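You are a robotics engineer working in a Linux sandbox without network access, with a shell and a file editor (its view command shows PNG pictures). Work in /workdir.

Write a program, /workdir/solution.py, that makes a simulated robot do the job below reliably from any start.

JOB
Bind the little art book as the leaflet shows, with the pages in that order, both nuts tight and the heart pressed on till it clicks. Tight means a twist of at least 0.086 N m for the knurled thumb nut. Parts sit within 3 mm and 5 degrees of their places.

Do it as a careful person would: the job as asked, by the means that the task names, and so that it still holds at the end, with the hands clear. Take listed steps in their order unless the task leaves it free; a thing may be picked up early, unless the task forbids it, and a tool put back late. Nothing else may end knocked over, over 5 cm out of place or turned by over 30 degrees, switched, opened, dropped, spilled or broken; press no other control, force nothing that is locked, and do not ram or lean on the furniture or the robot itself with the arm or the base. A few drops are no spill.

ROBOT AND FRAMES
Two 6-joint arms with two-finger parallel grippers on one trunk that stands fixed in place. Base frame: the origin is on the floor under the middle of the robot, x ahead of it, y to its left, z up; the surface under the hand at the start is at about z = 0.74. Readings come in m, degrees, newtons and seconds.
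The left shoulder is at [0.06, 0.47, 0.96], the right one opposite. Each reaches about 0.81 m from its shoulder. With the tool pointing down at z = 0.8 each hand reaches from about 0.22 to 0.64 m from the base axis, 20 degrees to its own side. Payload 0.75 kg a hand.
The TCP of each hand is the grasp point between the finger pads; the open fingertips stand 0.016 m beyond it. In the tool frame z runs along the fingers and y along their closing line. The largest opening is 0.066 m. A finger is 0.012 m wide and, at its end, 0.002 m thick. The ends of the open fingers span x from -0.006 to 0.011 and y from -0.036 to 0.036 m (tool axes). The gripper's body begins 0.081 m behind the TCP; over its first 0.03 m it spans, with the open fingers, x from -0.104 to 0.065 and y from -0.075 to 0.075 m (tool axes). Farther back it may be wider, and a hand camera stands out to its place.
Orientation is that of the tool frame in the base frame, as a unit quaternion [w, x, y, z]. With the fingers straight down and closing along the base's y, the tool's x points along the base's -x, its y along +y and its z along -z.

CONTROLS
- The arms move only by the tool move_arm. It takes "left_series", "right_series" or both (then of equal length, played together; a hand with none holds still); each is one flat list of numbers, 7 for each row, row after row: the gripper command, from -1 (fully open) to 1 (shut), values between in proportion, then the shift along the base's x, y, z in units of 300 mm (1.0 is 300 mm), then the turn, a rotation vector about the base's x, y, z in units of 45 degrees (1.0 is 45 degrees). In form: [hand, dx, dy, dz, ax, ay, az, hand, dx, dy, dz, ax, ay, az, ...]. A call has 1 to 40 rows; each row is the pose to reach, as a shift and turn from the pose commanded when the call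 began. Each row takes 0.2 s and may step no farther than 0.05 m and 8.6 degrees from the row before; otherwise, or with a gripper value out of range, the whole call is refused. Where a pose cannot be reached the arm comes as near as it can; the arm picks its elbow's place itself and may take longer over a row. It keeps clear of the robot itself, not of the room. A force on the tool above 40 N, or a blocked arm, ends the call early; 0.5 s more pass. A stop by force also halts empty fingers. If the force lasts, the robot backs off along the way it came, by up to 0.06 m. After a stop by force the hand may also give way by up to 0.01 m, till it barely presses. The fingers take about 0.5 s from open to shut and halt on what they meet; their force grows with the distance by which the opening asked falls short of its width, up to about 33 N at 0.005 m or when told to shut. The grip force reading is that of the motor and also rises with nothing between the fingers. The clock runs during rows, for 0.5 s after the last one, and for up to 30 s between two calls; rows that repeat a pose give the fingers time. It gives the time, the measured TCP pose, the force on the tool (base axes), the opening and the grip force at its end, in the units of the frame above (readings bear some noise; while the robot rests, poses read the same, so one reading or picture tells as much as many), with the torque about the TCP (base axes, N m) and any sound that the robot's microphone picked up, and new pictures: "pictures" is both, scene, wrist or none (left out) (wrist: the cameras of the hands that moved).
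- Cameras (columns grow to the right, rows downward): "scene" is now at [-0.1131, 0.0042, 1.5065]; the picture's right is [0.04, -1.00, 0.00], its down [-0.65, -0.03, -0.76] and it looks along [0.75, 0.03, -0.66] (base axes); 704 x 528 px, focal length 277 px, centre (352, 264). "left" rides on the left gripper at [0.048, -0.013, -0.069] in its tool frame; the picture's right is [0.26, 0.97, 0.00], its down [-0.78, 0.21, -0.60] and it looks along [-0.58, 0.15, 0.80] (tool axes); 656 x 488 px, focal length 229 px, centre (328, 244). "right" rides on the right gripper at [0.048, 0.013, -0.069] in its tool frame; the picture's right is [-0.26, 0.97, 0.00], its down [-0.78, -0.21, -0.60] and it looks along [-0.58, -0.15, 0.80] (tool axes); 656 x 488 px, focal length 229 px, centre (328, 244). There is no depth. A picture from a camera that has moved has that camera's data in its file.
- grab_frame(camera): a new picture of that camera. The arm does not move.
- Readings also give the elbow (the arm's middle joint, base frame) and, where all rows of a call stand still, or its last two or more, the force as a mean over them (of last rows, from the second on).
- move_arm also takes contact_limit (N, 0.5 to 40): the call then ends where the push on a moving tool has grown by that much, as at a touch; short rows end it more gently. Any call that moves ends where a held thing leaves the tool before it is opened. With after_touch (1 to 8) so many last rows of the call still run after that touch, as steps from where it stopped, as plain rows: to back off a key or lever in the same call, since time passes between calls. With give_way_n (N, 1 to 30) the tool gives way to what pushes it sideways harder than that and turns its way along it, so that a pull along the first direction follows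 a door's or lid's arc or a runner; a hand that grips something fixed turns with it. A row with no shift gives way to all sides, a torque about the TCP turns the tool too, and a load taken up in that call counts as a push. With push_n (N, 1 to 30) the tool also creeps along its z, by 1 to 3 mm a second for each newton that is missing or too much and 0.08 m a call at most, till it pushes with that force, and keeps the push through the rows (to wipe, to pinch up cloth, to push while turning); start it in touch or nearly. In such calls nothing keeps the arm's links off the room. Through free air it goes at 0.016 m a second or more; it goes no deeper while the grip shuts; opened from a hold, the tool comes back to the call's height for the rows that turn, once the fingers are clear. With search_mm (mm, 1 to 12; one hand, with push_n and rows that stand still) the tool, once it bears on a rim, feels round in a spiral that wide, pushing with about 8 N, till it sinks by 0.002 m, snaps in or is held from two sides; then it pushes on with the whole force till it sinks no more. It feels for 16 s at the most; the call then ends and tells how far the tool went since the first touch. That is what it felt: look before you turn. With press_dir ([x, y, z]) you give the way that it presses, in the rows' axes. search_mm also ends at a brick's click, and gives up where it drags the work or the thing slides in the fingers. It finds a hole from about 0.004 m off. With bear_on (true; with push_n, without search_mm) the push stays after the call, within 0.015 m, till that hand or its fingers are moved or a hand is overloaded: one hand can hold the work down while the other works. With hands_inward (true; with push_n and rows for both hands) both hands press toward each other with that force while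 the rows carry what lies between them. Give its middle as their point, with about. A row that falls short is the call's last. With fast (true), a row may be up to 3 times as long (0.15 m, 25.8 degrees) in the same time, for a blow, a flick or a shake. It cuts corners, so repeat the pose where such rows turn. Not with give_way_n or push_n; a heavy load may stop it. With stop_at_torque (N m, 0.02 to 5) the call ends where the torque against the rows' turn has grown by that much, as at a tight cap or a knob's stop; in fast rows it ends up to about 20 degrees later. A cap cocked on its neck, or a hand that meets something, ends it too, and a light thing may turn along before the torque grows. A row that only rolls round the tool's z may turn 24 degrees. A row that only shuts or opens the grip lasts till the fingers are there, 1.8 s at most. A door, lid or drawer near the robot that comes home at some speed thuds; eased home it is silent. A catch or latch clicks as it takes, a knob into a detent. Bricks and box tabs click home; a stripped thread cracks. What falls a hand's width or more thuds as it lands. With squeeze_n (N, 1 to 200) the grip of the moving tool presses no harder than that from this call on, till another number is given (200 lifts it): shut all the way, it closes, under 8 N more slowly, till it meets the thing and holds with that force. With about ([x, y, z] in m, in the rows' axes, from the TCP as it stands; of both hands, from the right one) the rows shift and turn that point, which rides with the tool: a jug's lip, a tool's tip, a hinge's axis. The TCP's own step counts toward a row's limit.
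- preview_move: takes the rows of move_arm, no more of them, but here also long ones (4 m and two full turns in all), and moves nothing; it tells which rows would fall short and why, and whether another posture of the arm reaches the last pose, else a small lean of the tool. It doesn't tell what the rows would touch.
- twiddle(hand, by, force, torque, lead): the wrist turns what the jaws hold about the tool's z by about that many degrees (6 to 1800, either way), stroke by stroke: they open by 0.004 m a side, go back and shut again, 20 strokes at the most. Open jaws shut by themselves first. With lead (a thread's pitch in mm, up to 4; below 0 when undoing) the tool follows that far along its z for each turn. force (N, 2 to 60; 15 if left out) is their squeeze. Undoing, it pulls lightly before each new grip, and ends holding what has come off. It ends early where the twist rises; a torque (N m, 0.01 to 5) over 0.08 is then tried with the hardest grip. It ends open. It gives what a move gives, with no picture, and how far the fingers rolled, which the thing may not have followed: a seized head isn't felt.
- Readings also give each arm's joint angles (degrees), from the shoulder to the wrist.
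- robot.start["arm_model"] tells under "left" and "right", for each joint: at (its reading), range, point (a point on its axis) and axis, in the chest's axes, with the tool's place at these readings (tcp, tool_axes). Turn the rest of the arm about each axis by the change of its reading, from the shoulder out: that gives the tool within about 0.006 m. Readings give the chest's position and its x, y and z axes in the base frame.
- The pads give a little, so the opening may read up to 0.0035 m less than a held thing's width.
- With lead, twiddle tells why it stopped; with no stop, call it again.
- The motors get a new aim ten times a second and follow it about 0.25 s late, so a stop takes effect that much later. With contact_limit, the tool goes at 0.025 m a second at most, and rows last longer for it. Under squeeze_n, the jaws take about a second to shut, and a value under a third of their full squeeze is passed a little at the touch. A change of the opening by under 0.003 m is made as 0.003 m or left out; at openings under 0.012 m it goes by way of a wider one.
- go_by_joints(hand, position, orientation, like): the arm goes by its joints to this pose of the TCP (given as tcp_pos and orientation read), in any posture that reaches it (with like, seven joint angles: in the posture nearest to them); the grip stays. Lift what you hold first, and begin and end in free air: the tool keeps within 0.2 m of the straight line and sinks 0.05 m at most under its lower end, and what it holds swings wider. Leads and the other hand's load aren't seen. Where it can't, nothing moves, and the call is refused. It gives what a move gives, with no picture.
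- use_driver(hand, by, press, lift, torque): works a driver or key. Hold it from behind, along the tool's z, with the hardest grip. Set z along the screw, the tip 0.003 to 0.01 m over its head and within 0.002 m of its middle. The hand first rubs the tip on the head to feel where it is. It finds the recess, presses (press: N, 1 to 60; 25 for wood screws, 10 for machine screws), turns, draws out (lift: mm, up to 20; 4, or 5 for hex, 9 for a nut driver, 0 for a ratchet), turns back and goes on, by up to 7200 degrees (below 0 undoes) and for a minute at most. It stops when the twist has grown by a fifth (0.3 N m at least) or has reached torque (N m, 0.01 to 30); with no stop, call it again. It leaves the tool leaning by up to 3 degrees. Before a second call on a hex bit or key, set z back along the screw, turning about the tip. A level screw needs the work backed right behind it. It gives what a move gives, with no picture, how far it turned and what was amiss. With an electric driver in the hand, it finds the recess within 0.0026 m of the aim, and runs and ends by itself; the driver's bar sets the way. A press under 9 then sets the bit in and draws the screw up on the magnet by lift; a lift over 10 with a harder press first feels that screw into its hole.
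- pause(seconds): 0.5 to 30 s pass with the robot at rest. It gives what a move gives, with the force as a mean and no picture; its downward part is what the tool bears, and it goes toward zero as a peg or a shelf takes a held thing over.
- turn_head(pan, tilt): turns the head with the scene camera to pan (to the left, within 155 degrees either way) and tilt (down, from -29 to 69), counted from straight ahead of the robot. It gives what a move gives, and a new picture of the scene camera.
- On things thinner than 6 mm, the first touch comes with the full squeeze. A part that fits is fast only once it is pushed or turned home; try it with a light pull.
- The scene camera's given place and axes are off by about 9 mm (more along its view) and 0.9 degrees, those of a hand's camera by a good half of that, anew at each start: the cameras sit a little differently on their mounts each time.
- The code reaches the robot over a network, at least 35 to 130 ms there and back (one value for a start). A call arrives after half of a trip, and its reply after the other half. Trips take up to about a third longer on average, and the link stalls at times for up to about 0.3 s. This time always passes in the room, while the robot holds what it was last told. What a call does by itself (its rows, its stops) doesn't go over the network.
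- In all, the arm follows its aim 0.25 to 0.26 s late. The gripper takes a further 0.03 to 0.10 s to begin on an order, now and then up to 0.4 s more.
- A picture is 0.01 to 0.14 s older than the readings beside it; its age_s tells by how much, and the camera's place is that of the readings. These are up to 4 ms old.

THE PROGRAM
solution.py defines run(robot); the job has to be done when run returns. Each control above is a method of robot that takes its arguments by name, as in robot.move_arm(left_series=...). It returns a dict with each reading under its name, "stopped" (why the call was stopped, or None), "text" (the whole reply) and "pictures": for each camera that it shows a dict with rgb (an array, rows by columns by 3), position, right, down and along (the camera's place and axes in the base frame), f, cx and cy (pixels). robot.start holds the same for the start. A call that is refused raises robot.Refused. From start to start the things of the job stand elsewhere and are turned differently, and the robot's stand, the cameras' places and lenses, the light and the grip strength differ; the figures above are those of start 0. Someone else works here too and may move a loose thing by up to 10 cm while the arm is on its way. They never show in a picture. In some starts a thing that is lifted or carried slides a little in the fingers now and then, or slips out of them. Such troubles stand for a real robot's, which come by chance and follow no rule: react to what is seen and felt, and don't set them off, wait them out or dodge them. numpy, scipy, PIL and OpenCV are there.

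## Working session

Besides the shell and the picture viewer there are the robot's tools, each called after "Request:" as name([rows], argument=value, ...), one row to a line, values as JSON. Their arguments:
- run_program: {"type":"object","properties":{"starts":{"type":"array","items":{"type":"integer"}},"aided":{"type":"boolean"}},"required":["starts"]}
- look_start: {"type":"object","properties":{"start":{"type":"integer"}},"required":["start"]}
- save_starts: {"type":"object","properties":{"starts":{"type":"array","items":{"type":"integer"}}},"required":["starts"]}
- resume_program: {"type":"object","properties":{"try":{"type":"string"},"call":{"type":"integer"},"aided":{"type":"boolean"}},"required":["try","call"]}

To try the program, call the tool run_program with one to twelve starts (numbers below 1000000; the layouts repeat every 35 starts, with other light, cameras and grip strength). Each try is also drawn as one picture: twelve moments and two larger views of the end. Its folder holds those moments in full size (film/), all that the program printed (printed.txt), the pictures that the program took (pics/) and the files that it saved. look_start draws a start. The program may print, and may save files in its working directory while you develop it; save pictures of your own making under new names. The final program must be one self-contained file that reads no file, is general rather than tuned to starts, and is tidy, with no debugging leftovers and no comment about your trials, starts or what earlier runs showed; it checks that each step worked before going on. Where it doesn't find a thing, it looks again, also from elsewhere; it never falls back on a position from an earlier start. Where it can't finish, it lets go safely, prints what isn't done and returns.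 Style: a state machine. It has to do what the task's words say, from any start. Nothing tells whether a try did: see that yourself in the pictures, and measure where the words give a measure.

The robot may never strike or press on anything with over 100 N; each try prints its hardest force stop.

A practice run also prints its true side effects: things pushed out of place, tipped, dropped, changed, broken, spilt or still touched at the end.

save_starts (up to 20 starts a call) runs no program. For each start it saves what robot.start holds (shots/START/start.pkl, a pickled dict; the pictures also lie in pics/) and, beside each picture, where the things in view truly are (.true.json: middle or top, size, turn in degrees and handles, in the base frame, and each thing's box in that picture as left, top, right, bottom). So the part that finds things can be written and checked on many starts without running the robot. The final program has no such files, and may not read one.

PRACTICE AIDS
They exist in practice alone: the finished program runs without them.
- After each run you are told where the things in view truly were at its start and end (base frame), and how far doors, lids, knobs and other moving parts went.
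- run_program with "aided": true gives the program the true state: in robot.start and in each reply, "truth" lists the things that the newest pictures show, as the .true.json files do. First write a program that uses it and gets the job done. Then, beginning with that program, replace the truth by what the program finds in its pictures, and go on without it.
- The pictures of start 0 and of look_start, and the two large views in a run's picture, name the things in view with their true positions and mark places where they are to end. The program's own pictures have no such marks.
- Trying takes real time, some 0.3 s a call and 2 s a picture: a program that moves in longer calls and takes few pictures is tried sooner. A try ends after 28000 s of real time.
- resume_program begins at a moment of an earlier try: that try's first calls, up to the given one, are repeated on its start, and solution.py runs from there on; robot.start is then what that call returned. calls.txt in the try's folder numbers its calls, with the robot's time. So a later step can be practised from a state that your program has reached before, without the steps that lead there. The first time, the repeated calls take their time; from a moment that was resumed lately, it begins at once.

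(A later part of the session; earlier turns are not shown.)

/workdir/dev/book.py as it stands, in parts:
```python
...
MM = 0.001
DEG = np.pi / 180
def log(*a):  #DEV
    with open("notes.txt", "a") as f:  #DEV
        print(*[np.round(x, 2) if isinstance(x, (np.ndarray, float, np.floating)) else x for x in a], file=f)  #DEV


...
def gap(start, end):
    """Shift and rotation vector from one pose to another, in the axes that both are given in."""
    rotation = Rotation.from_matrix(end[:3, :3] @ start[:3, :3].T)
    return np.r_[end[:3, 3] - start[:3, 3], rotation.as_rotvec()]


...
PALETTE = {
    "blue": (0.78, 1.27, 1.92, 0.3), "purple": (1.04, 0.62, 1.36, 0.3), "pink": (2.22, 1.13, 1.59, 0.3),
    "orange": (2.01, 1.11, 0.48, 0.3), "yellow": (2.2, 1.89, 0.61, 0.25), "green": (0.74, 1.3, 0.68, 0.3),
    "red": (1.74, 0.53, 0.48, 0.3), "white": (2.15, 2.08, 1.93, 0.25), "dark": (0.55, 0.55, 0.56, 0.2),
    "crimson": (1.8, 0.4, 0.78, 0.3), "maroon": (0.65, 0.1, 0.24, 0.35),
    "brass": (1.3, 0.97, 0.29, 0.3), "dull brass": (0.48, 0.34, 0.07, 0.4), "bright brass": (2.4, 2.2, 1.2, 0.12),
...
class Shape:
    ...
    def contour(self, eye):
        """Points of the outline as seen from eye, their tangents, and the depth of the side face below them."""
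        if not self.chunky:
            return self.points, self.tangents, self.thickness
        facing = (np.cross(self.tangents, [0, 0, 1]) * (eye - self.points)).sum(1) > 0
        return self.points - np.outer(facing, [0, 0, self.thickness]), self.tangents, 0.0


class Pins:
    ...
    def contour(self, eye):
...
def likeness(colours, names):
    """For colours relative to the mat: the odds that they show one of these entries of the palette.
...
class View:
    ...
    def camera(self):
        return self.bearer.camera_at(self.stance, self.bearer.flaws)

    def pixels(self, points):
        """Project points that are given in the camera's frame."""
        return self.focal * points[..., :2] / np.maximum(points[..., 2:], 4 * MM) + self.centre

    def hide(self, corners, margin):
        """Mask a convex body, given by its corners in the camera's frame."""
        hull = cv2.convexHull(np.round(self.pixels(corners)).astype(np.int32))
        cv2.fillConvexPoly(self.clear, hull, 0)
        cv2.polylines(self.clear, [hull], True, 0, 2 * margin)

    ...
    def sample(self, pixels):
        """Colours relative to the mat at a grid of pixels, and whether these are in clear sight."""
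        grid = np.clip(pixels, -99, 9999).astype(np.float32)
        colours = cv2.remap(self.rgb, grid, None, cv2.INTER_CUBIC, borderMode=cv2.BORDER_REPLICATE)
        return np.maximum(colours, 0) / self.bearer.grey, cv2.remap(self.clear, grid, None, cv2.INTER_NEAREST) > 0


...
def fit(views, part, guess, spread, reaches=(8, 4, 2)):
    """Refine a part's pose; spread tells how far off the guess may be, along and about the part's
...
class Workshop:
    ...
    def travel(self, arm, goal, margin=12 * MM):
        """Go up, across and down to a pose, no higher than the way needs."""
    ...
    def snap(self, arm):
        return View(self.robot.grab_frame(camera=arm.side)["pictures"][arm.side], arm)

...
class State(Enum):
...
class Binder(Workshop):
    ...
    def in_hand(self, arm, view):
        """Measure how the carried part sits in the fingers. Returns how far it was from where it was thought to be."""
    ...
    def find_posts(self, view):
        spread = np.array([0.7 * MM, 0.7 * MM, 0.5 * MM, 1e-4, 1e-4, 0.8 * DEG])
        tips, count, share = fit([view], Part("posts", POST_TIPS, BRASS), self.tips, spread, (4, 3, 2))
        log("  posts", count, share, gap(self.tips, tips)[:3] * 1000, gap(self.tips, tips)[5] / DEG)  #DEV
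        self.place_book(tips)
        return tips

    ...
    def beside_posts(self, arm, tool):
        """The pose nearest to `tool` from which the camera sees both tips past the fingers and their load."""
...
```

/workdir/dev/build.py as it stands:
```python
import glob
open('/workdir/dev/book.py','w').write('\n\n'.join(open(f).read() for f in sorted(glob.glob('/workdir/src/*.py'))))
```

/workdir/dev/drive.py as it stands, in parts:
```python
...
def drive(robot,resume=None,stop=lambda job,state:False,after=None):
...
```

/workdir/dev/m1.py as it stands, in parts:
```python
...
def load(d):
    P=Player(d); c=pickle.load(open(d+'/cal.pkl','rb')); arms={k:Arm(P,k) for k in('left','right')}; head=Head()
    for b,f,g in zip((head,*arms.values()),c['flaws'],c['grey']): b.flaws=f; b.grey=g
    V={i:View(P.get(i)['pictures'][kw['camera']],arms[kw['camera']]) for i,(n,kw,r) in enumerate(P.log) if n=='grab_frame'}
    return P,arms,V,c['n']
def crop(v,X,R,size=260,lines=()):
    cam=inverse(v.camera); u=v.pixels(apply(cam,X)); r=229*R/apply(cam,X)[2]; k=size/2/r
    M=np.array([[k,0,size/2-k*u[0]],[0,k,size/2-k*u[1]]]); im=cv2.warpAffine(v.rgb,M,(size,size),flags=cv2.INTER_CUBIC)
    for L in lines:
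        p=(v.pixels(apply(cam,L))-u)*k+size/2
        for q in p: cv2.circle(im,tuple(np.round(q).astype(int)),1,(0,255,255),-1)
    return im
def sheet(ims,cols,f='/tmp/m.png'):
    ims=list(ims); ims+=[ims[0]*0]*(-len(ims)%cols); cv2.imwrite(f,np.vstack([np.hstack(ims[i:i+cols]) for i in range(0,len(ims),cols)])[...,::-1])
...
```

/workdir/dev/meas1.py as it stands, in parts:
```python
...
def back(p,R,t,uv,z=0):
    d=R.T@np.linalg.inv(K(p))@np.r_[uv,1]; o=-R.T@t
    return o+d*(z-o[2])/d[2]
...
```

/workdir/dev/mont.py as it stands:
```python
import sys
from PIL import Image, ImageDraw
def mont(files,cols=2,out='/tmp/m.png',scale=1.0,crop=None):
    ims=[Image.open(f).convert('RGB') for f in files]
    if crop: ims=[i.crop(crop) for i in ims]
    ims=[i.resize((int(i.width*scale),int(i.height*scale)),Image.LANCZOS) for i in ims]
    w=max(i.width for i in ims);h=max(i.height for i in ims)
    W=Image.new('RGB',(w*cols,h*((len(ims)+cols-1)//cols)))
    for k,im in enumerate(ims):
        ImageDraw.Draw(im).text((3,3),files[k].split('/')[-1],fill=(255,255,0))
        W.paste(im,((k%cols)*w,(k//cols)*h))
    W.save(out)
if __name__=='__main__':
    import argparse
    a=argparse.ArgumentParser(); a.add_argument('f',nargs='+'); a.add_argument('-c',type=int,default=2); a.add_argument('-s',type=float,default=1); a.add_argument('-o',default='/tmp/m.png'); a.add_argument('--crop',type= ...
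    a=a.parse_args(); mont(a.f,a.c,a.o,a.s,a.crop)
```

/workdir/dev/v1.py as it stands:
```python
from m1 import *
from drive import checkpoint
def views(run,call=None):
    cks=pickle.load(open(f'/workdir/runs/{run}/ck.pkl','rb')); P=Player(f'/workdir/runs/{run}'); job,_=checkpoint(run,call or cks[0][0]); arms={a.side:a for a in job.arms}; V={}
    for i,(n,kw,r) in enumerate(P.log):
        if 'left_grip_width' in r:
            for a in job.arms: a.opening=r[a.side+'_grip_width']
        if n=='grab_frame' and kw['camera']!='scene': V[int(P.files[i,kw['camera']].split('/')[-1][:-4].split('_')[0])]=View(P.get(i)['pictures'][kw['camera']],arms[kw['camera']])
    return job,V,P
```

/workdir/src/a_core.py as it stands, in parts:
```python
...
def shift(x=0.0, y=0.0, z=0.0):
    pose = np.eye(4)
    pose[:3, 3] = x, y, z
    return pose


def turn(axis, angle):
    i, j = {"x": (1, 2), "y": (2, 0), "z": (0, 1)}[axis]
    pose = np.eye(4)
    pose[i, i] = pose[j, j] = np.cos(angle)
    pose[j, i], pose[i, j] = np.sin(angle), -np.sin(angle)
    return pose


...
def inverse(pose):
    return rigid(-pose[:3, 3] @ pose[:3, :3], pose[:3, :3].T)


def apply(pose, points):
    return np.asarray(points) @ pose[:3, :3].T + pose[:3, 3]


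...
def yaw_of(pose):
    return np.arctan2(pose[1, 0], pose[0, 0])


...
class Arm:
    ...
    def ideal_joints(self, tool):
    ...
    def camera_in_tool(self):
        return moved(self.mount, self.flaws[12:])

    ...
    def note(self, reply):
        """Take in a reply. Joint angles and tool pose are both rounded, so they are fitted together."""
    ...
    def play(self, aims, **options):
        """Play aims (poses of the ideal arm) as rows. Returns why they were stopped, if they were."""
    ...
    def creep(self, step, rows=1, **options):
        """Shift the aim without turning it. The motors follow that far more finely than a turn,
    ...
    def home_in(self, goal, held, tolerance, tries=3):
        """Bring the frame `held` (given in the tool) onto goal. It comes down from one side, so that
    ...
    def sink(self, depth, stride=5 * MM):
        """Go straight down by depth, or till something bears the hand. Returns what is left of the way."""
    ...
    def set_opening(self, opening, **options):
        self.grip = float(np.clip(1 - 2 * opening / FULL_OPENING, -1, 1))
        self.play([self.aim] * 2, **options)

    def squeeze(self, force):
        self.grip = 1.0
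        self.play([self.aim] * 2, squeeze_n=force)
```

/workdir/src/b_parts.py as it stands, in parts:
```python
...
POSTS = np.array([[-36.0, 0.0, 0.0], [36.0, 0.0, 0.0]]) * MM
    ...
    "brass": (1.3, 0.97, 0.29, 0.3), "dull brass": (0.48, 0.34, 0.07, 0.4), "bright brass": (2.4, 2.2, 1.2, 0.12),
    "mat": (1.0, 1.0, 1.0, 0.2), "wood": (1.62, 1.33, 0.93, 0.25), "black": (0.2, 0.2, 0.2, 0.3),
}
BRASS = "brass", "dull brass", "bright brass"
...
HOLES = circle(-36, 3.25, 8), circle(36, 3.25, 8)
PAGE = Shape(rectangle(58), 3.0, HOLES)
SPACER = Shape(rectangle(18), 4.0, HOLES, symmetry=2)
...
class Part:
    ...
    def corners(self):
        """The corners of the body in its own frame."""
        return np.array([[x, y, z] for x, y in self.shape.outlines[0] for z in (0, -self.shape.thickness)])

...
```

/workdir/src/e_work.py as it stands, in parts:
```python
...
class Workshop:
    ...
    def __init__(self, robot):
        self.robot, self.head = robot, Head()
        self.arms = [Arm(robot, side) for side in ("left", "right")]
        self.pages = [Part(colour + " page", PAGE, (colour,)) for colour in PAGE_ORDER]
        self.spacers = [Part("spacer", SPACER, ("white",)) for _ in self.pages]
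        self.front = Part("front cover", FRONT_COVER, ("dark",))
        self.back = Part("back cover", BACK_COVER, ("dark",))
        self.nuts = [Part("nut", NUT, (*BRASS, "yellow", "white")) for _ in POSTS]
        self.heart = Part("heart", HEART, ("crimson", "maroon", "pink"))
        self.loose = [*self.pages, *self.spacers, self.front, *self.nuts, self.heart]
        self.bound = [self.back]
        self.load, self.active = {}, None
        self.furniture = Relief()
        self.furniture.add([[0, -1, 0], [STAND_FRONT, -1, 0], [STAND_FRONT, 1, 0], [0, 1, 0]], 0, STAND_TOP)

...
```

View /tmp/m.png

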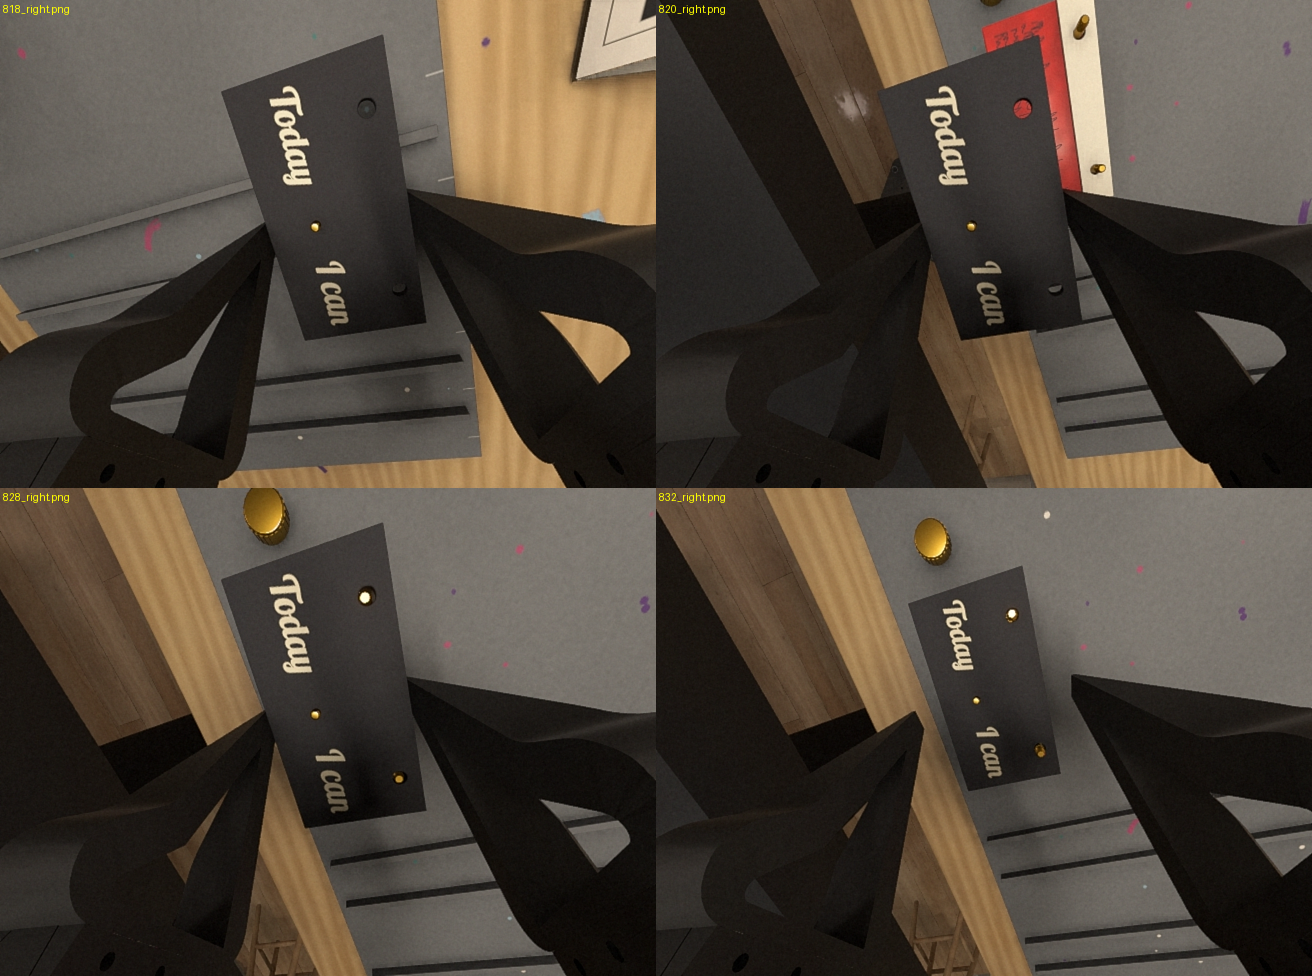

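```bash
cd /workdir; sed -i 's/PAGE = Shape(rectangle(58), 3.0, HOLES)/PAGE = Shape(rectangle(58), 2.5, HOLES)/' src/b_parts.py; python3 dev/build.py
cat > solution.py <<'E'
import sys; sys.path.insert(0,'/workdir/dev')
from drive import *
def exp(self):
    part, arm = self.part, self.move.arm
    post = POSTS[2 - sum(n in self.loose for n in self.nuts)]
    over = shift(*post) @ turn("z", yaw_of(self.move.target) - yaw_of(self.back.pose)) @ shift(z=part.shape.thickness)
    tool = self.tips @ over @ inverse(self.load[arm][1])
    log('held', self.load[arm][1][:3,3]*1000, arm.joints/DEG)
    self.travel(arm, self.beside_posts(arm, tool))
    view = self.snap(arm)
    self.in_hand(arm, view)
    tips = self.find_posts(view)
    held = self.load[arm][1]
    log('held', held[:3,3]*1000, held[:3,2])
    arm.home_in(shift(z=2 * MM) @ tips @ over, held, 0.6 * MM)
    self.snap(arm)
    for k in range(8):
        left=arm.sink(1.5*MM, 1.5*MM); log('sink',gap(arm.tool @ held, tips @ over)[:3] * 1000, arm.force, arm.preload*1000, arm.reply['text'][:0])
        if arm.preload>2.9*MM: break
    self.snap(arm)
    log(arm.joints/DEG)
    for k in range(6):
        arm.play([arm.aim@turn('z',a*DEG) for a in (5,10,15,20)])
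        log('turn',gap(arm.tool @ held, tips @ over)[:3] * 1000, arm.force, np.array(arm.reply[arm.side+'_ft_torque']), arm.joints[5]/DEG, arm.opening*1000, [l for l in arm.reply['text'].split('\n') if 'ound' in l])
    self.snap(arm)
    for k in range(3):
        r=self.robot.twiddle(hand=arm.side,by=720,force=15,torque=0.12,lead=0.8); arm.note(r); log(r['text'] if k==0 else r['text'][:300]); log([k for k in r])
        log('tw',gap(arm.tool @ held, tips @ over)[:3] * 1000, arm.force, arm.joints[5]/DEG, arm.opening*1000)
        self.snap(arm)
def run(robot):
    drive(robot,("022_start14",778),stop=lambda j,s:s is State.SCREW,after=exp)
E
```

```text
(no output)
```

Request:
resume_program(try="022_start14", call=778)

```text
start 14: the program ran to its end; ended at 1011 s after 22 calls; force stops 0; side effects: bind nut0 is still touched; picture: runs/023_start14/film.png
truly, at the start (base frame, m): back cover middle [0.446, 0.081, 0.777], turned 142.0 degrees; painted page middle [0.448, 0.263, 0.756], turned -88.0 degrees; spacer strip middle [0.308, -0.231, 0.755], turned -90.0 degrees; painted page middle [0.348, 0.408, 0.756], turned -92.0 degrees; spacer strip middle [0.354, -0.232, 0.755], turned -90.0 degrees; painted page middle [0.447, -0.087, 0.756], turned -88.0 degrees; spacer strip middle [0.4, -0.232, 0.755], turned -90.0 degrees; painted page middle [0.548, 0.408, 0.756], turned -92.0 degrees; spacer strip middle [0.446, -0.232, 0.755], turned -90.0 degrees; painted page middle [0.347, -0.087, 0.756], turned -88.0 degrees; spacer strip middle [0.492, -0.232, 0.755], turned -90.0 degrees; painted page middle [0.348, 0.263, 0.756], turned -92.0 degrees; spacer strip middle [0.538, -0.232, 0.755], turned -90.0 degrees; painted page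 middle [0.448, 0.408, 0.756], turned -88.0 degrees; spacer strip middle [0.584, -0.232, 0.755], turned -90.0 degrees; front cover middle [0.547, -0.087, 0.757], turned -90.0 degrees
truly, at the end (base frame, m): back cover middle [0.338, 0.076, 0.777], turned -93.0 degrees; painted page middle [0.338, 0.076, 0.755], turned -93.0 degrees; painted page middle [0.339, 0.076, 0.761], turned -93.0 degrees; painted page middle [0.339, 0.076, 0.768], turned -93.0 degrees; painted page middle [0.339, 0.076, 0.774], turned -93.0 degrees; spacer strip middle [0.358, 0.075, 0.763], turned -93.0 degrees; painted page middle [0.338, 0.076, 0.781], turned -93.0 degrees; painted page middle [0.338, 0.076, 0.787], turned -93.0 degrees; painted page middle [0.338, 0.076, 0.793], turned -93.0 degrees; front cover middle [0.339, 0.076, 0.801], turned -93.0 degrees; knurled thumb nut middle [0.355, 0.095, 0.832], turned -93.0 degrees; resin heart middle [0.564, 0.09, 0.751], turned -19.0 degrees; binding board middle [0.447, 0.088, 0.746], turned -90.0 degrees; art book leaflet middle [0.797, 0.133, 0.873], turned -99.0 degrees
after(job)
              ~~~~~^^^^^
  File "solution.py", line 11, in exp
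    self.in_hand(arm, view)
    ~~~~~~~~~~~~^^^^^^^^^^^
  File "/workdir/dev/book.py", line 1361, in in_hand
    raise Setback("the " + part.name + " does not show in the hand")
book.Setback: the nut does not show in the hand
```

```bash
cd /workdir; cat runs/023_start14/notes.txt | head -30 | cut -c1-160; python3 dev/mont.py $(ls runs/023_start14/pics/*.png | tail -4) -c 2 -s 1
```

```text
PLAN nut left final [330.51 176.9  757.  ] [361.97 112.76 812.5 ] 0.01
@ 778 LOOK
   examine nut 2 46 0.72 3.28 [328.7  176.23 758.08] [ -2.07   2.63 -90.21]
  seen [-1.81 -0.68  1.08] [ 2.64  2.06 -0.  ]
@ 784 PICK
      home 1.5 [ -2.37  -3.32 -12.55]
      home 0.7 [-0.82 -1.17 -6.  ]
      home 0.35 [-0.37 -0.17 -3.91]
      home 0.25 [ 0.42  0.13 -1.3 ]
      home 0.25 [ 0.2   0.37 -0.99]
    homed left 1.5 [0.7  0.27 1.71] [-0.19 -0.23  0.04]
  sunk -0.19 [-0.1  -0.39  0.19]
  gripped 20.0 26.1 [-0.49 -0.4   0.51]
  lifted 20.0 None
@ 797 SCREW
held [-0.38  0.    7.29] [ 48.26  27.88 105.44  -2.18  50.71 -43.48]
  in hand 14 0.78 [ 0.29 -0.77  0.1 ] [ 2.78  0.46 -0.08]
  beside [16. -4. 20.]
  in hand 10 0.53 [ 0.3   0.77 -0.45] [-9.95  4.37  0.27]
Traceback (most recent call last):
  File "/workdir/dev/drive.py", line 34, in drive
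    if after: after(job)
              ~~~~~^^^^^
  File "solution.py", line 11, in exp
    self.in_hand(arm, view)
    ~~~~~~~~~~~~^^^^^^^^^^^
  File "/workdir/dev/book.py", line 1361, in in_hand
    raise Setback("the " + part.name + " does not show in the hand")
book.Setback: the nut does not show in the hand
```

View /tmp/m.png

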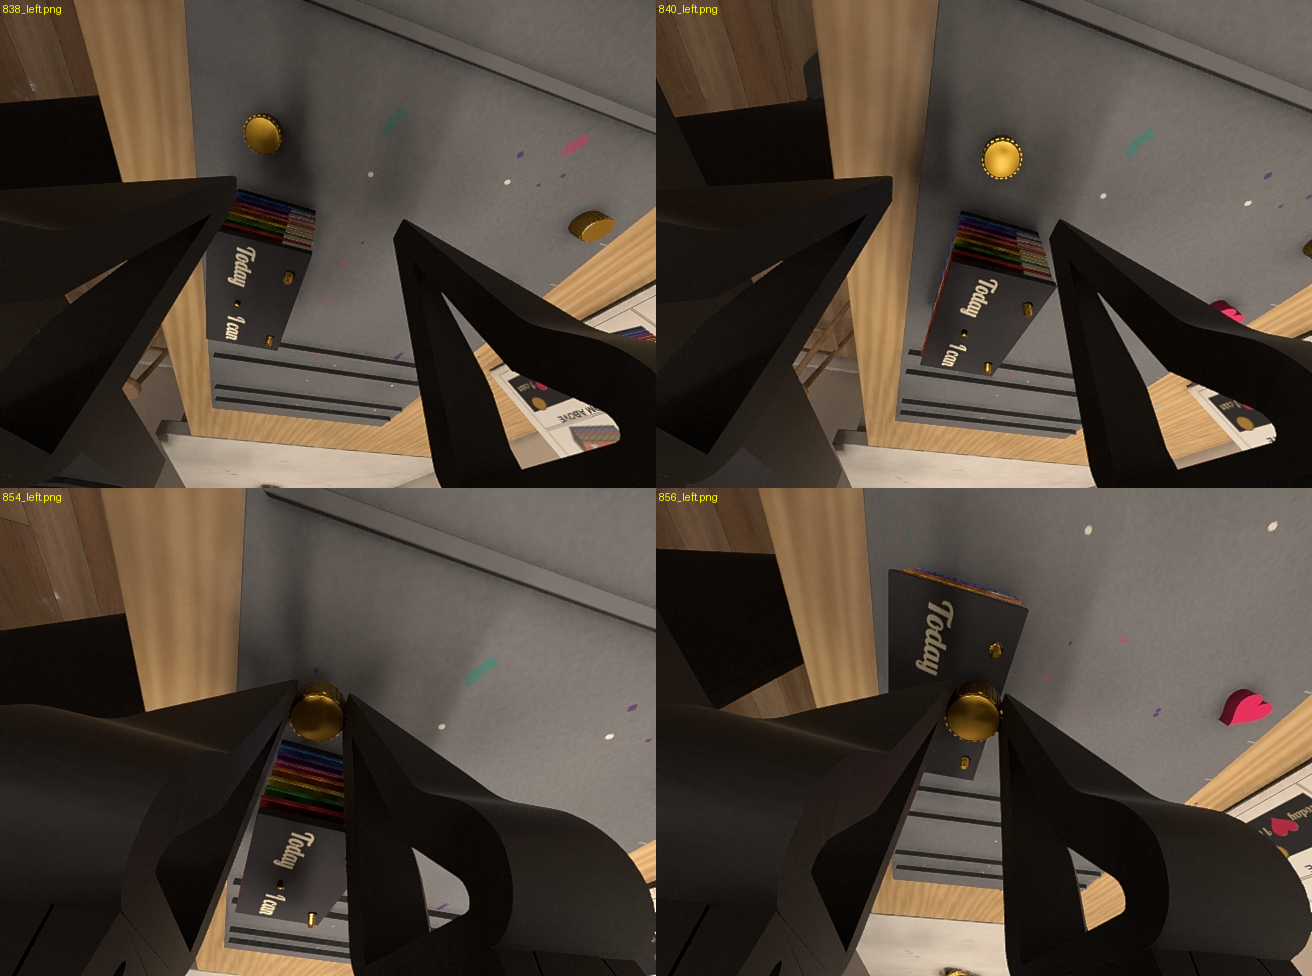

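```bash
cd /workdir/dev; cat > n1.py <<'E'
from v1 import *
job,V,P=views('023_start14',797)
arm=job.move.arm; part,held=job.load[arm]
ims=[]
for k in (854,856):
    v=V[k]; tool=v.camera@inverse(arm.camera_in_tool()); pose=tool@held
    pts,_,_=part.shape.contour(apply(inverse(pose),v.camera[:3,3]))
    ims.append(np.clip(crop(v,apply(pose,[0,0,-.005]),.02,400,[apply(pose,pts)])*1.8,0,255))
    L=likeness(v.rgb/arm.grey,part.colours); rgb=v.rgb
    v.rgb=np.dstack([L*255,L*255,L*255*v.clear]).astype(np.float32); ims.append(crop(v,apply(pose,[0,0,-.005]),.02,400))
    c=rgb/arm.grey; L=np.clip(np.log((c[...,0]+.05)/(c[...,2]+.05)),0,1.5)/1.5
    v.rgb=np.dstack([L*255]*3).astype(np.float32); ims.append(crop(v,apply(pose,[0,0,-.005]),.02,400))
print(arm.grey)
sheet(ims,3)
E
python3 n1.py
```

```text
[106.18  99.25  93.64][ WARN:0@0.495] global loadsave.cpp:1063 imwrite_ Unsupported depth image for selected encoder is fallbacked to CV_8U.
```

View /tmp/m.png

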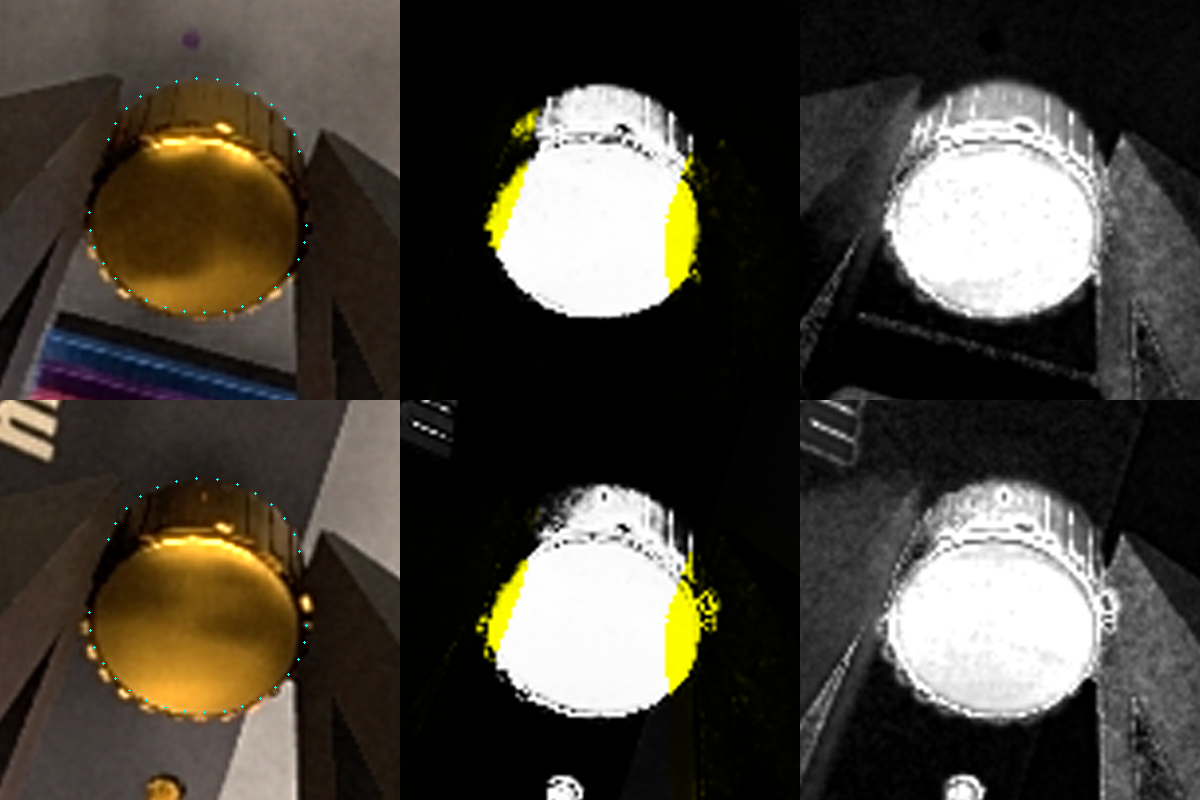

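```bash
cd /workdir/dev; cat > n2.py <<'E'
from v1 import *
import book
job,V,P=views('023_start14',797)
arm=job.move.arm; part,held=job.load[arm]
for k in (854,856):
    v=V[k]; tool=v.camera@inverse(arm.camera_in_tool()); pose=tool@held
    eye=apply(inverse(pose),v.camera[:3,3]); a=np.arctan2(eye[1],eye[0])
    for z in (-4,-7,-10):
        pts=np.array([[10.2*np.cos(a+d),10.2*np.sin(a+d),z] for d in np.radians([-50,-25,0,25,50])])*MM
        print(k,z,v.sample(v.pixels(apply(inverse(v.camera)@pose,pts))[None])[0][0].round(2).tolist())
book.PALETTE['dark brass']=(0.2,0.13,0.04,0.3)
for cols in part.colours, part.colours+('dark brass',):
  part.colours=cols
  for k in (854,856):
    v=V[k]; tool=v.camera@inverse(arm.camera_in_tool())
    for free in ([2*MM,2*MM,2*MM,.02,.02,1e-4],[2*MM,2*MM,2*MM,.002,.002,1e-4]):
      for d in (0,3):
        pose,c,s=fit([v],part,tool@shift(d*MM)@held,np.array(free),(20,12,6,3,2)); g=gap(held,inverse(tool)@pose); print(k,c,round(s,2),g[:3]*1000,g[3:]/DEG)
E
python3 n2.py
```

```text
854 -4 [[0.3499999940395355, 0.2800000011920929, 0.1599999964237213], [0.47999998927116394, 0.3700000047683716, 0.17000000178813934], [0.5099999904632568, 0.3799999952316284, 0.12999999523162842], [0.36000001430511475, 0.25999999046325684, 0.09000000357627869], [0.23999999463558197, 0.12999999523162842, 0.05999999865889549]]
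854 -7 [[0.4000000059604645, 0.3199999928474426, 0.18000000715255737], [0.5, 0.4000000059604645, 0.1899999976158142], [0.5099999904632568, 0.38999998569488525, 0.18000000715255737], [0.3499999940395355, 0.25, 0.10000000149011612], [0.28999999165534973, 0.1899999976158142, 0.07000000029802322]]
854 -10 [[0.44999998807907104, 0.4000000059604645, 0.33000001311302185], [0.46000000834465027, 0.38999998569488525, 0.25], [0.47999998927116394, 0.38999998569488525, 0.2199999988079071], [0.33000001311302185, 0.25, 0.15000000596046448], [0.28999999165534973, 0.2199999988079071, 0.12999999523162842]]
856 -4 [[0.46000000834465027, 0.3700000047683716, 0.23000000417232513], [0.44999998807907104, 0.3400000035762787, 0.17000000178813934], [0.3199999928474426, 0.20999999344348907, 0.05999999865889549], [0.1599999964237213, 0.09000000357627869, 0.029999999329447746], [0.03999999910593033, 0.019999999552965164, 0.009999999776482582]]
856 -7 [[0.5400000214576721, 0.4399999976158142, 0.30000001192092896], [0.3700000047683716, 0.2800000011920929, 0.12999999523162842], [0.27000001072883606, 0.15000000596046448, 0.0], [0.11999999731779099, 0.07000000029802322, 0.0], [0.05000000074505806, 0.009999999776482582, 0.0]]
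856 -10 [[0.5699999928474426, 0.49000000953674316, 0.3700000047683716], [0.4099999964237213, 0.33000001311302185, 0.23000000417232513], [0.20000000298023224, 0.14000000059604645, 0.07000000029802322], [0.10999999940395355, 0.07000000029802322, 0.019999999552965164], [0.09000000357627869, 0.03999999910593033, 0.0]]
854 11 0.61 [-0.79  0.16  0.4 ] [-0.08  0.3   0.  ]
854 13 0.72 [-0.77  0.22  0.32] [-0.05  0.4   0.  ]
854 14 0.78 [-0.76  0.21  0.38] [-0.  0.  0.]
854 13 0.72 [-0.75  0.2   0.35] [-0.  0.  0.]
856 12 0.52 [-9.8   1.8  11.44] [-0.73 -0.41 -0.  ]
856 8 0.4 [-7.39  1.    8.28] [-0.15 -0.   -0.  ]
856 11 0.52 [-7.95  1.4   9.16] [-0. -0. -0.]
856 10 0.5 [-8.29  1.58  9.55] [-0. -0. -0.]
854 16 0.89 [-0.19  0.16 -0.47] [ 0.15 -0.21  0.  ]
854 17 0.94 [-0.2   0.16 -0.38] [ 0.22 -0.48  0.  ]
854 17 0.94 [-0.28  0.14 -0.35] [ 0. -0.  0.]
854 17 0.94 [-0.2   0.15 -0.47] [ 0. -0.  0.]
856 12 0.67 [ 0.23 -0.37 -1.25] [-0.26 -0.09 -0.  ]
856 13 0.72 [ 0.22 -0.12 -0.96] [-0.39 -0.09 -0.  ]
856 14 0.78 [ 0.17  0.08 -0.97] [ 0. -0. -0.]
856 12 0.67 [ 0.33 -0.3  -1.41] [-0. -0. -0.]
```

```bash
cd /workdir; python3 - <<'E'
import re
s=open('src/b_parts.py').read()
s=s.replace('''    "mat": (1.0''','''    "dark brass": (0.2, 0.13, 0.04, 0.3),
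    "mat": (1.0''')
open('src/b_parts.py','w').write(s)
s=open('src/e_work.py').read()
s=s.replace('''(*BRASS, "yellow", "white")''','''(*BRASS, "dark brass", "yellow", "white")''')
open('src/e_work.py','w').write(s)
s=open('solution.py').read()
s=s.replace('''    self.travel(arm, self.beside_posts(arm, tool))
    view = self.snap(arm)
    self.in_hand(arm, view)
''','''    part.colours+=("dark brass",); keep=self.load[arm]
    self.travel(arm, self.beside_posts(arm, tool))
    view = self.snap(arm)
    self.load[arm]=keep
    view.hide(apply(inverse(arm.camera_in_tool()) @ keep[1], part.corners()), 3)
''').replace('("022_start14",778)','("023_start14",797)')
open('solution.py','w').write(s)
E
python3 dev/build.py
```

```text
(no output)
```

Request:
resume_program(try="023_start14", call=797)

```text
start 14: the program ran to its end; ended at 1208 s after 27 calls; force stops 0; side effects: none; picture: runs/024_start14/film.png
truly, at the start (base frame, m): back cover middle [0.446, 0.081, 0.777], turned 142.0 degrees; painted page middle [0.448, 0.263, 0.756], turned -88.0 degrees; spacer strip middle [0.308, -0.231, 0.755], turned -90.0 degrees; painted page middle [0.348, 0.408, 0.756], turned -92.0 degrees; spacer strip middle [0.354, -0.232, 0.755], turned -90.0 degrees; painted page middle [0.447, -0.087, 0.756], turned -88.0 degrees; spacer strip middle [0.4, -0.232, 0.755], turned -90.0 degrees; painted page middle [0.548, 0.408, 0.756], turned -92.0 degrees; spacer strip middle [0.446, -0.232, 0.755], turned -90.0 degrees; painted page middle [0.347, -0.087, 0.756], turned -88.0 degrees; spacer strip middle [0.492, -0.232, 0.755], turned -90.0 degrees; painted page middle [0.348, 0.263, 0.756], turned -92.0 degrees; spacer strip middle [0.538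, -0.232, 0.755], turned -90.0 degrees; painted page middle [0.448, 0.408, 0.756], turned -88.0 degrees; spacer strip middle [0.584, -0.232, 0.755], turned -90.0 degrees; front cover middle [0.547, -0.087, 0.757], turned -90.0 degrees
truly, at the end (base frame, m): back cover middle [0.376, 0.152, 0.777], turned 104.0 degrees; front cover middle [0.376, 0.152, 0.801], turned 104.0 degrees; knurled thumb nut middle [0.365, 0.112, 0.807], turned 174.0 degrees; binding board middle [0.447, 0.088, 0.746], turned -90.0 degrees; art book leaflet middle [0.797, 0.133, 0.873], turned -99.0 degrees
```

```bash
cd /workdir; grep -v "  home " runs/024_start14/notes.txt | cut -c1-400;  python3 dev/mont.py $(ls runs/024_start14/pics/*.png | tail -6) -c 3 -s 1.6 --crop 200 120 460 340
```

```text
held [-0.38  0.    7.29] [ 48.26  27.88 105.44  -2.18  50.71 -43.48]
  in hand 16 0.89 [0.18 0.09 0.55] [-2.   0.4  0.1]
  beside [16. -4. 20.]
  posts 23 0.68 [-0.34  0.65  0.58] 0.81
held [-0.38  0.    7.29] [ 0.  0. -1.]
    homed left 2.2 [0.16 0.49 0.58] [ 0.04 -0.06 -0.2 ]
sink [0.98 0.08 0.89] [ 0.8 -0.3  1.8] 0.0 
sink [ 0.43 -0.1   1.49] [ 1.5 -0.3  7.9] 3.09 
[ 50.44  32.73  89.08  -1.75  58.66 -43.87]
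turn [ 0.44 -0.01  1.5 ] [ 0.9 -0.8  6.3] [-0.02  0.1   0.08] -63.32 20.0 []
turn [ 0.47 -0.09  1.5 ] [-0.7  0.7  5.6] [0.   0.11 0.07] -83.04 20.0 []
turn [0.42 0.01 1.59] [-0.7  1.3  6.2] [0.01 0.09 0.04] -103.19 20.0 []
turn [0.48 0.08 1.59] [-0.4 -0.2  5.2] [-0.03  0.04  0.08] -123.2 20.0 []
turn [0.37 0.45 1.79] [0.1 0.4 4.9] [-0.08  0.01  0.06] -142.87 20.0 []
turn [0.51 0.53 1.89] [ 1. -1.  6.] [-0.07  0.08  0.07] -163.05 20.0 []
t: 1092.2
left_tcp_pos: [0.361, 0.1127, 0.8222]
left_orientation: [-0.019, 0.962, -0.272, -0.006]
left_force: [-0.5, 0.9, 0.8]
left_mean force: [-1.35, 1.67, 0.13]
left_ft_torque: [0.04, 0.02, 0.07]
left_grip_width: 0.0659
left_gripper_force: 0.0
left_joint angles: [50.5, 33.7, 0.0, 87.4, -1.6, 60.6, -160.3]
left_elbow: [0.197, 0.303, 1.1769]
right_tcp_pos: [0.3014, -0.509, 1.0333]
right_orientation: [0.001, -0.03, 0.998, -0.046]
right_force: [-0.1, -0.3, 0.2]
right_mean force: [-0.13, 0.2, 0.04]
right_ft_torque: [0.01, 0.02, 0.0]
right_grip_width: 0.0659
right_gripper_force: 0.1
right_joint angles: [-4.9, -22.1, 0.0, 117.5, -5.3, 83.9, -7.8]
right_elbow: [0.0029, -0.4649, 1.26]
chest position: [0.0002, -0.0001, 0.9599]
chest axes: [[1.0, 0.0, 0.0], [0.0, 1.0, 0.0], [0.0, 0.0, 1.0]]
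head pan, tilt: [7.9, 50.1]
fingers rolled: 710.0
strokes: 5
['stopped', 'text', 't', 'left_tcp_pos', 'left_orientation', 'left_force', 'left_mean force', 'left_ft_torque', 'left_grip_width', 'left_gripper_force', 'left_joint angles', 'left_elbow', 'right_tcp_pos', 'right_orientation', 'right_force', 'right_mean force', 'right_ft_torque', 'right_grip_width', 'right_gripper_force', 'right_joint angles', 'right_elbow', 'chest position', 'chest axes', 'head pa
tw [0.75 0.65 1.41] [-0.5  0.9  0.8] -160.29 65.9
t: 1152.9
left_tcp_pos: [0.3678, 0.11, 0.824]
left_orientation: [-0.007, 0.243, 0.97, 0.014]
left_force: [0.9, -1.8, 0.2]
left_mean force: [0.88, -1.39, -0.43]
left_ft_torque: [0.02, 0.05, 0.03]
left_grip_width: 0.0321
left_gripper_force: 0.0
left_joint angles: [49.8, 34.6, 0.0, 85.3, -1.0, 61.8, 22
['stopped', 'text', 't', 'left_tcp_pos', 'left_orientation', 'left_force', 'left_mean force', 'left_ft_torque', 'left_grip_width', 'left_gripper_force', 'left_joint angles', 'left_elbow', 'right_tcp_pos', 'right_orientation', 'right_force', 'right_mean force', 'right_ft_torque', 'right_grip_width', 'right_gripper_force', 'right_joint angles', 'right_elbow', 'chest position', 'chest axes', 'head pa
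tw [-6.75  3.76 -0.43] [ 0.9 -1.8  0.2] 22.19 32.1
t: 1208.1
left_tcp_pos: [0.3686, 0.1135, 0.8178]
left_orientation: [-0.015, 0.955, 0.296, -0.001]
left_force: [0.3, -1.0, 0.0]
left_mean force: [0.36, -0.39, 0.07]
left_ft_torque: [0.02, 0.01, 0.06]
left_grip_width: 0.0324
left_gripper_force: 0.0
left_joint angles: [49.4, 34.8, 0.0, 86.2, -0.7, 60.6
['stopped', 'text', 't', 'left_tcp_pos', 'left_orientation', 'left_force', 'left_mean force', 'left_ft_torque', 'left_grip_width', 'left_gripper_force', 'left_joint angles', 'left_elbow', 'right_tcp_pos', 'right_orientation', 'right_force', 'right_mean force', 'right_ft_torque', 'right_grip_width', 'right_gripper_force', 'right_joint angles', 'right_elbow', 'chest position', 'chest axes', 'head pa
tw [-6.92  0.37  5.77] [ 0.3 -1.   0. ] -95.88 32.4
```

View /tmp/m.png

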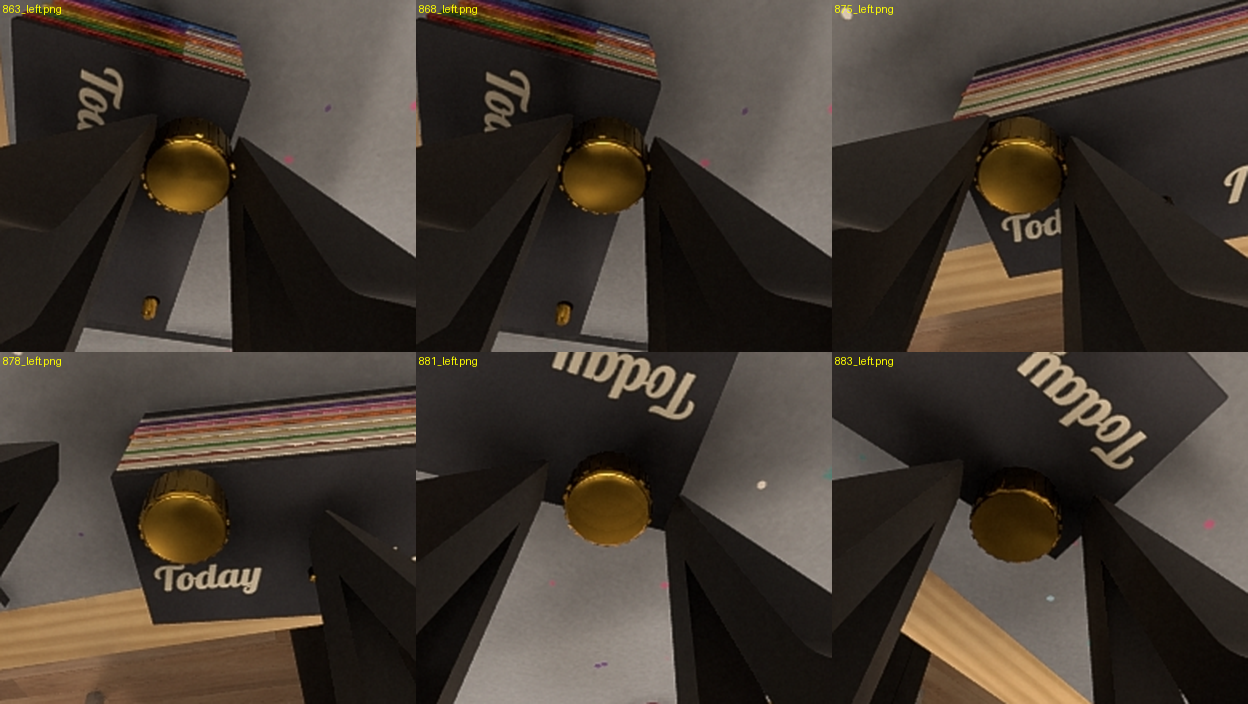

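```bash
cd /workdir; python3 - <<'E'
import pickle
L=pickle.load(open('runs/024_start14/rec.pkl','rb'))
for n,kw,r in L:
    if n=='twiddle': print(kw,r['stopped'],[l for l in r['text'].split('\n') if not l.startswith(('left','right','chest','head'))], [k for k in r if not k.startswith(('left','right','chest','head'))])
E
ls runs/024_start14/ runs/024_start14/film; tail -32 runs/024_start14/calls.txt | cut -c1-150; cat runs/024_start14/printed.txt | tail -5
```

```text
{'hand': 'left', 'by': 720, 'force': 15, 'torque': 0.12, 'lead': 0.8} None ['t: 1092.2', 'fingers rolled: 710.0', 'strokes: 5'] ['stopped', 'text', 't', 'fingers rolled', 'strokes', 'pictures']
{'hand': 'left', 'by': 720, 'force': 15, 'torque': 0.12, 'lead': 0.8} None ['t: 1152.9', 'fingers rolled: 720.0', 'strokes: 6'] ['stopped', 'text', 't', 'fingers rolled', 'strokes', 'pictures']
{'hand': 'left', 'by': 720, 'force': 15, 'torque': 0.12, 'lead': 0.8} None ['t: 1208.1', 'fingers rolled: 720.0', 'strokes: 7'] ['stopped', 'text', 't', 'fingers rolled', 'strokes', 'pictures']
runs/024_start14/:
calls.txt
ck.pkl
film
film.png
notes.txt
pics
printed.txt
rec.pkl
solution.py

runs/024_start14/film:
00_981s.png
01_981s.png
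02_1092s.png
03_1092s.png
04_1092s.png
05_1092s.png
06_1153s.png
07_1153s.png
08_1153s.png
09_1153s.png
10_1208s.png
11_1208s.png
793 1004.0 s move_arm
794 1004.8 s move_arm
795 1005.6 s move_arm
796 1006.8 s move_arm
797 1008.2 s move_arm
798 1008.3 s grab_frame
799 1010.6 s move_arm
800 1010.7 s grab_frame
801 1012.6 s move_arm
802 1013.4 s move_arm
803 1014.2 s move_arm
804 1015.0 s move_arm
805 1015.8 s move_arm
806 1015.9 s grab_frame
807 1016.7 s move_arm
808 1017.5 s move_arm
809 1018.3 s move_arm
810 1019.1 s move_arm
811 1019.2 s grab_frame
812 1020.6 s move_arm
813 1022.0 s move_arm
814 1023.4 s move_arm
815 1024.8 s move_arm
816 1026.2 s move_arm
817 1027.6 s move_arm
818 1027.7 s grab_frame
819 1092.2 s twiddle
820 1092.2 s grab_frame
821 1152.9 s twiddle
822 1153.0 s grab_frame
823 1208.1 s twiddle
824 1208.2 s grab_frame
```

View /workdir/runs/024_start14/film.png

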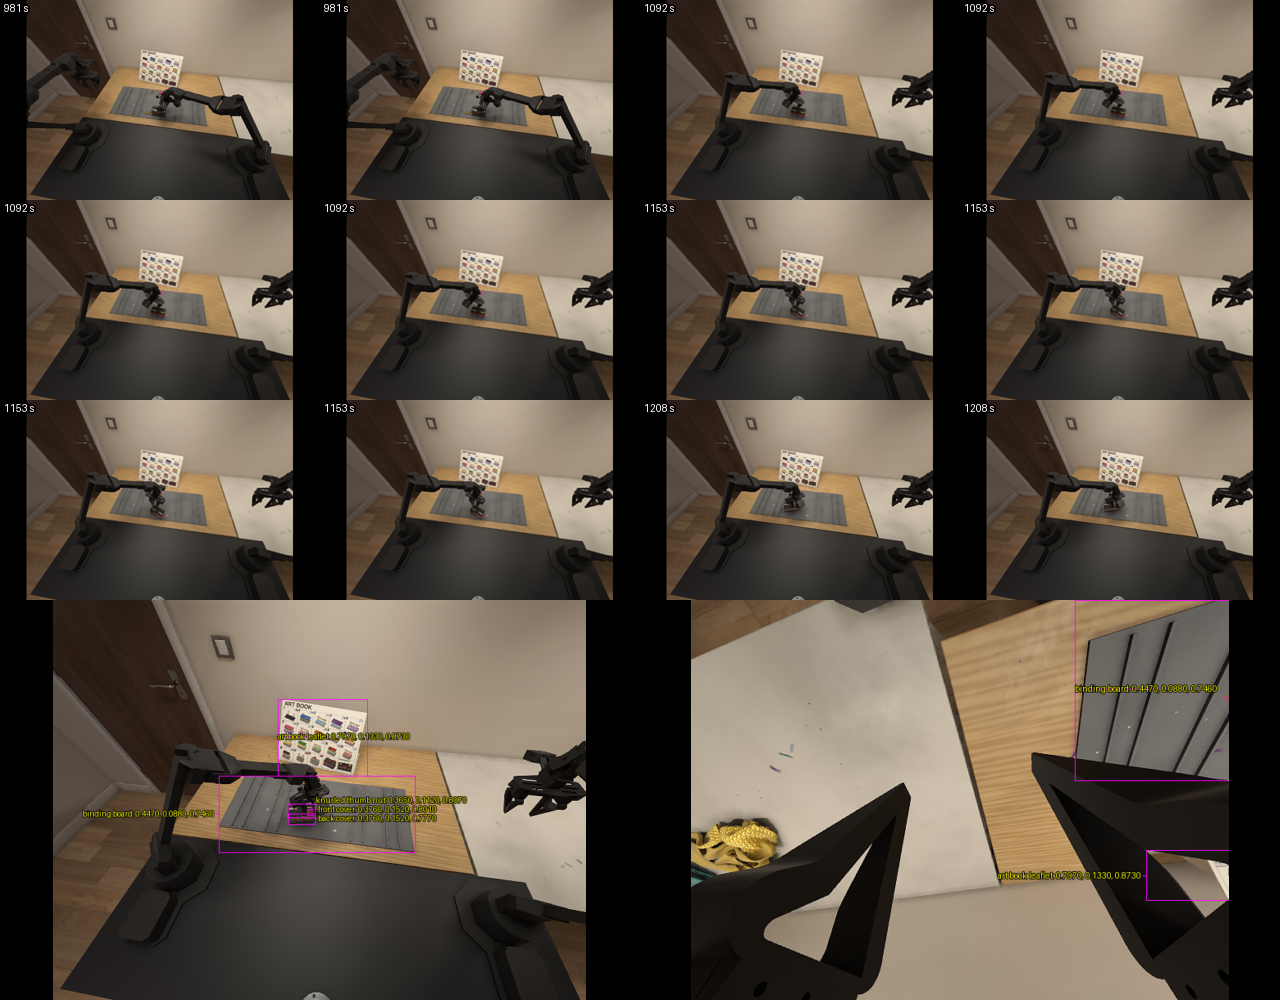

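```bash
cd /workdir; cat > solution.py <<'E'
import sys; sys.path.insert(0,'/workdir/dev')
from drive import *
def exp(self):
    part, arm = self.part, self.move.arm
    post = POSTS[2 - sum(n in self.loose for n in self.nuts)]
    over = shift(*post) @ turn("z", yaw_of(self.move.target) - yaw_of(self.back.pose)) @ shift(z=part.shape.thickness)
    tool = self.tips @ over @ inverse(self.load[arm][1])
    part.colours+=("dark brass",); keep=self.load[arm]
    self.travel(arm, self.beside_posts(arm, tool))
    view = self.snap(arm)
    self.load[arm]=keep
    view.hide(apply(inverse(arm.camera_in_tool()) @ keep[1], part.corners()), 3)
    tips = self.find_posts(view)
    held = self.load[arm][1]
    arm.home_in(shift(z=2 * MM) @ tips @ over, held, 0.6 * MM)
    arm.sink(6*MM, 1.5*MM)
    total=0
    def show(tag,pic=False):
        q=arm.ideal_joints(arm.aim)[5]
        b=''
        if pic:
            v=self.snap(arm); p,c,s=fit([v],self.front,self.front.pose,np.array([.005,.005,.0005,.002,.002,.2]),(20,12,6,3,2)); self.front.pose=p; b=f'book {yaw_of(p)/DEG:.1f} {p[:2,3]*1000} {c}'
        log(tag,total,gap(arm.tool @ held, tips @ over)[:3] * 1000, arm.force, arm.reply[arm.side+'_ft_torque'][2], 'J6',arm.joints[5]/DEG, 'lag',(q-arm.joints[5])/DEG, arm.opening*1000, arm.reply['stopped'],[l for l in arm.reply['text'].split('\n') if not l.startswith(('left','right','chest','head','t:'))],b)
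    show('touch',True)
    for k in range(6):
        while arm.joints[5]>-125*DEG:
            arm.play([arm.aim@turn('z',a*DEG) for a in (10,20,30,40)]); total+=40; show('turn',k>=3)
            if abs(arm.reply[arm.side+'_ft_torque'][2])>0.13: break
        if abs(arm.reply[arm.side+'_ft_torque'][2])>0.13: break
        arm.set_opening(.030); show('open')
        back=160*DEG-arm.joints[5]
        arm.play([arm.aim@turn('z',-a) for a in np.linspace(0,back,16)[1:]]); show('back')
        arm.squeeze(20); show('shut',True)
        arm.creep(np.array([0,0,-.004])); show('press')
        self_pre=.004
        if k==0: continue
    for k in range(6):
        arm.play([arm.aim@turn('z',a*DEG) for a in (2,4)]); total+=4; show('more',True)
def run(robot):
    drive(robot,("023_start14",797),stop=lambda j,s:s is State.SCREW,after=exp)
E
python3 - <<'E'
s=open('/workdir/solution.py').read()
s=s.replace("        arm.set_opening(.030); show('open')","        z=arm.tool[2,3]; arm.creep(np.array([0,0,.003])); arm.set_opening(.030); show('open')\n        d=z-arm.tool[2,3]\n        if abs(d)>.001: arm.creep(np.array([0,0,d])); show('level')")
open('/workdir/solution.py','w').write(s)
E
```

```text
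(no output)
```

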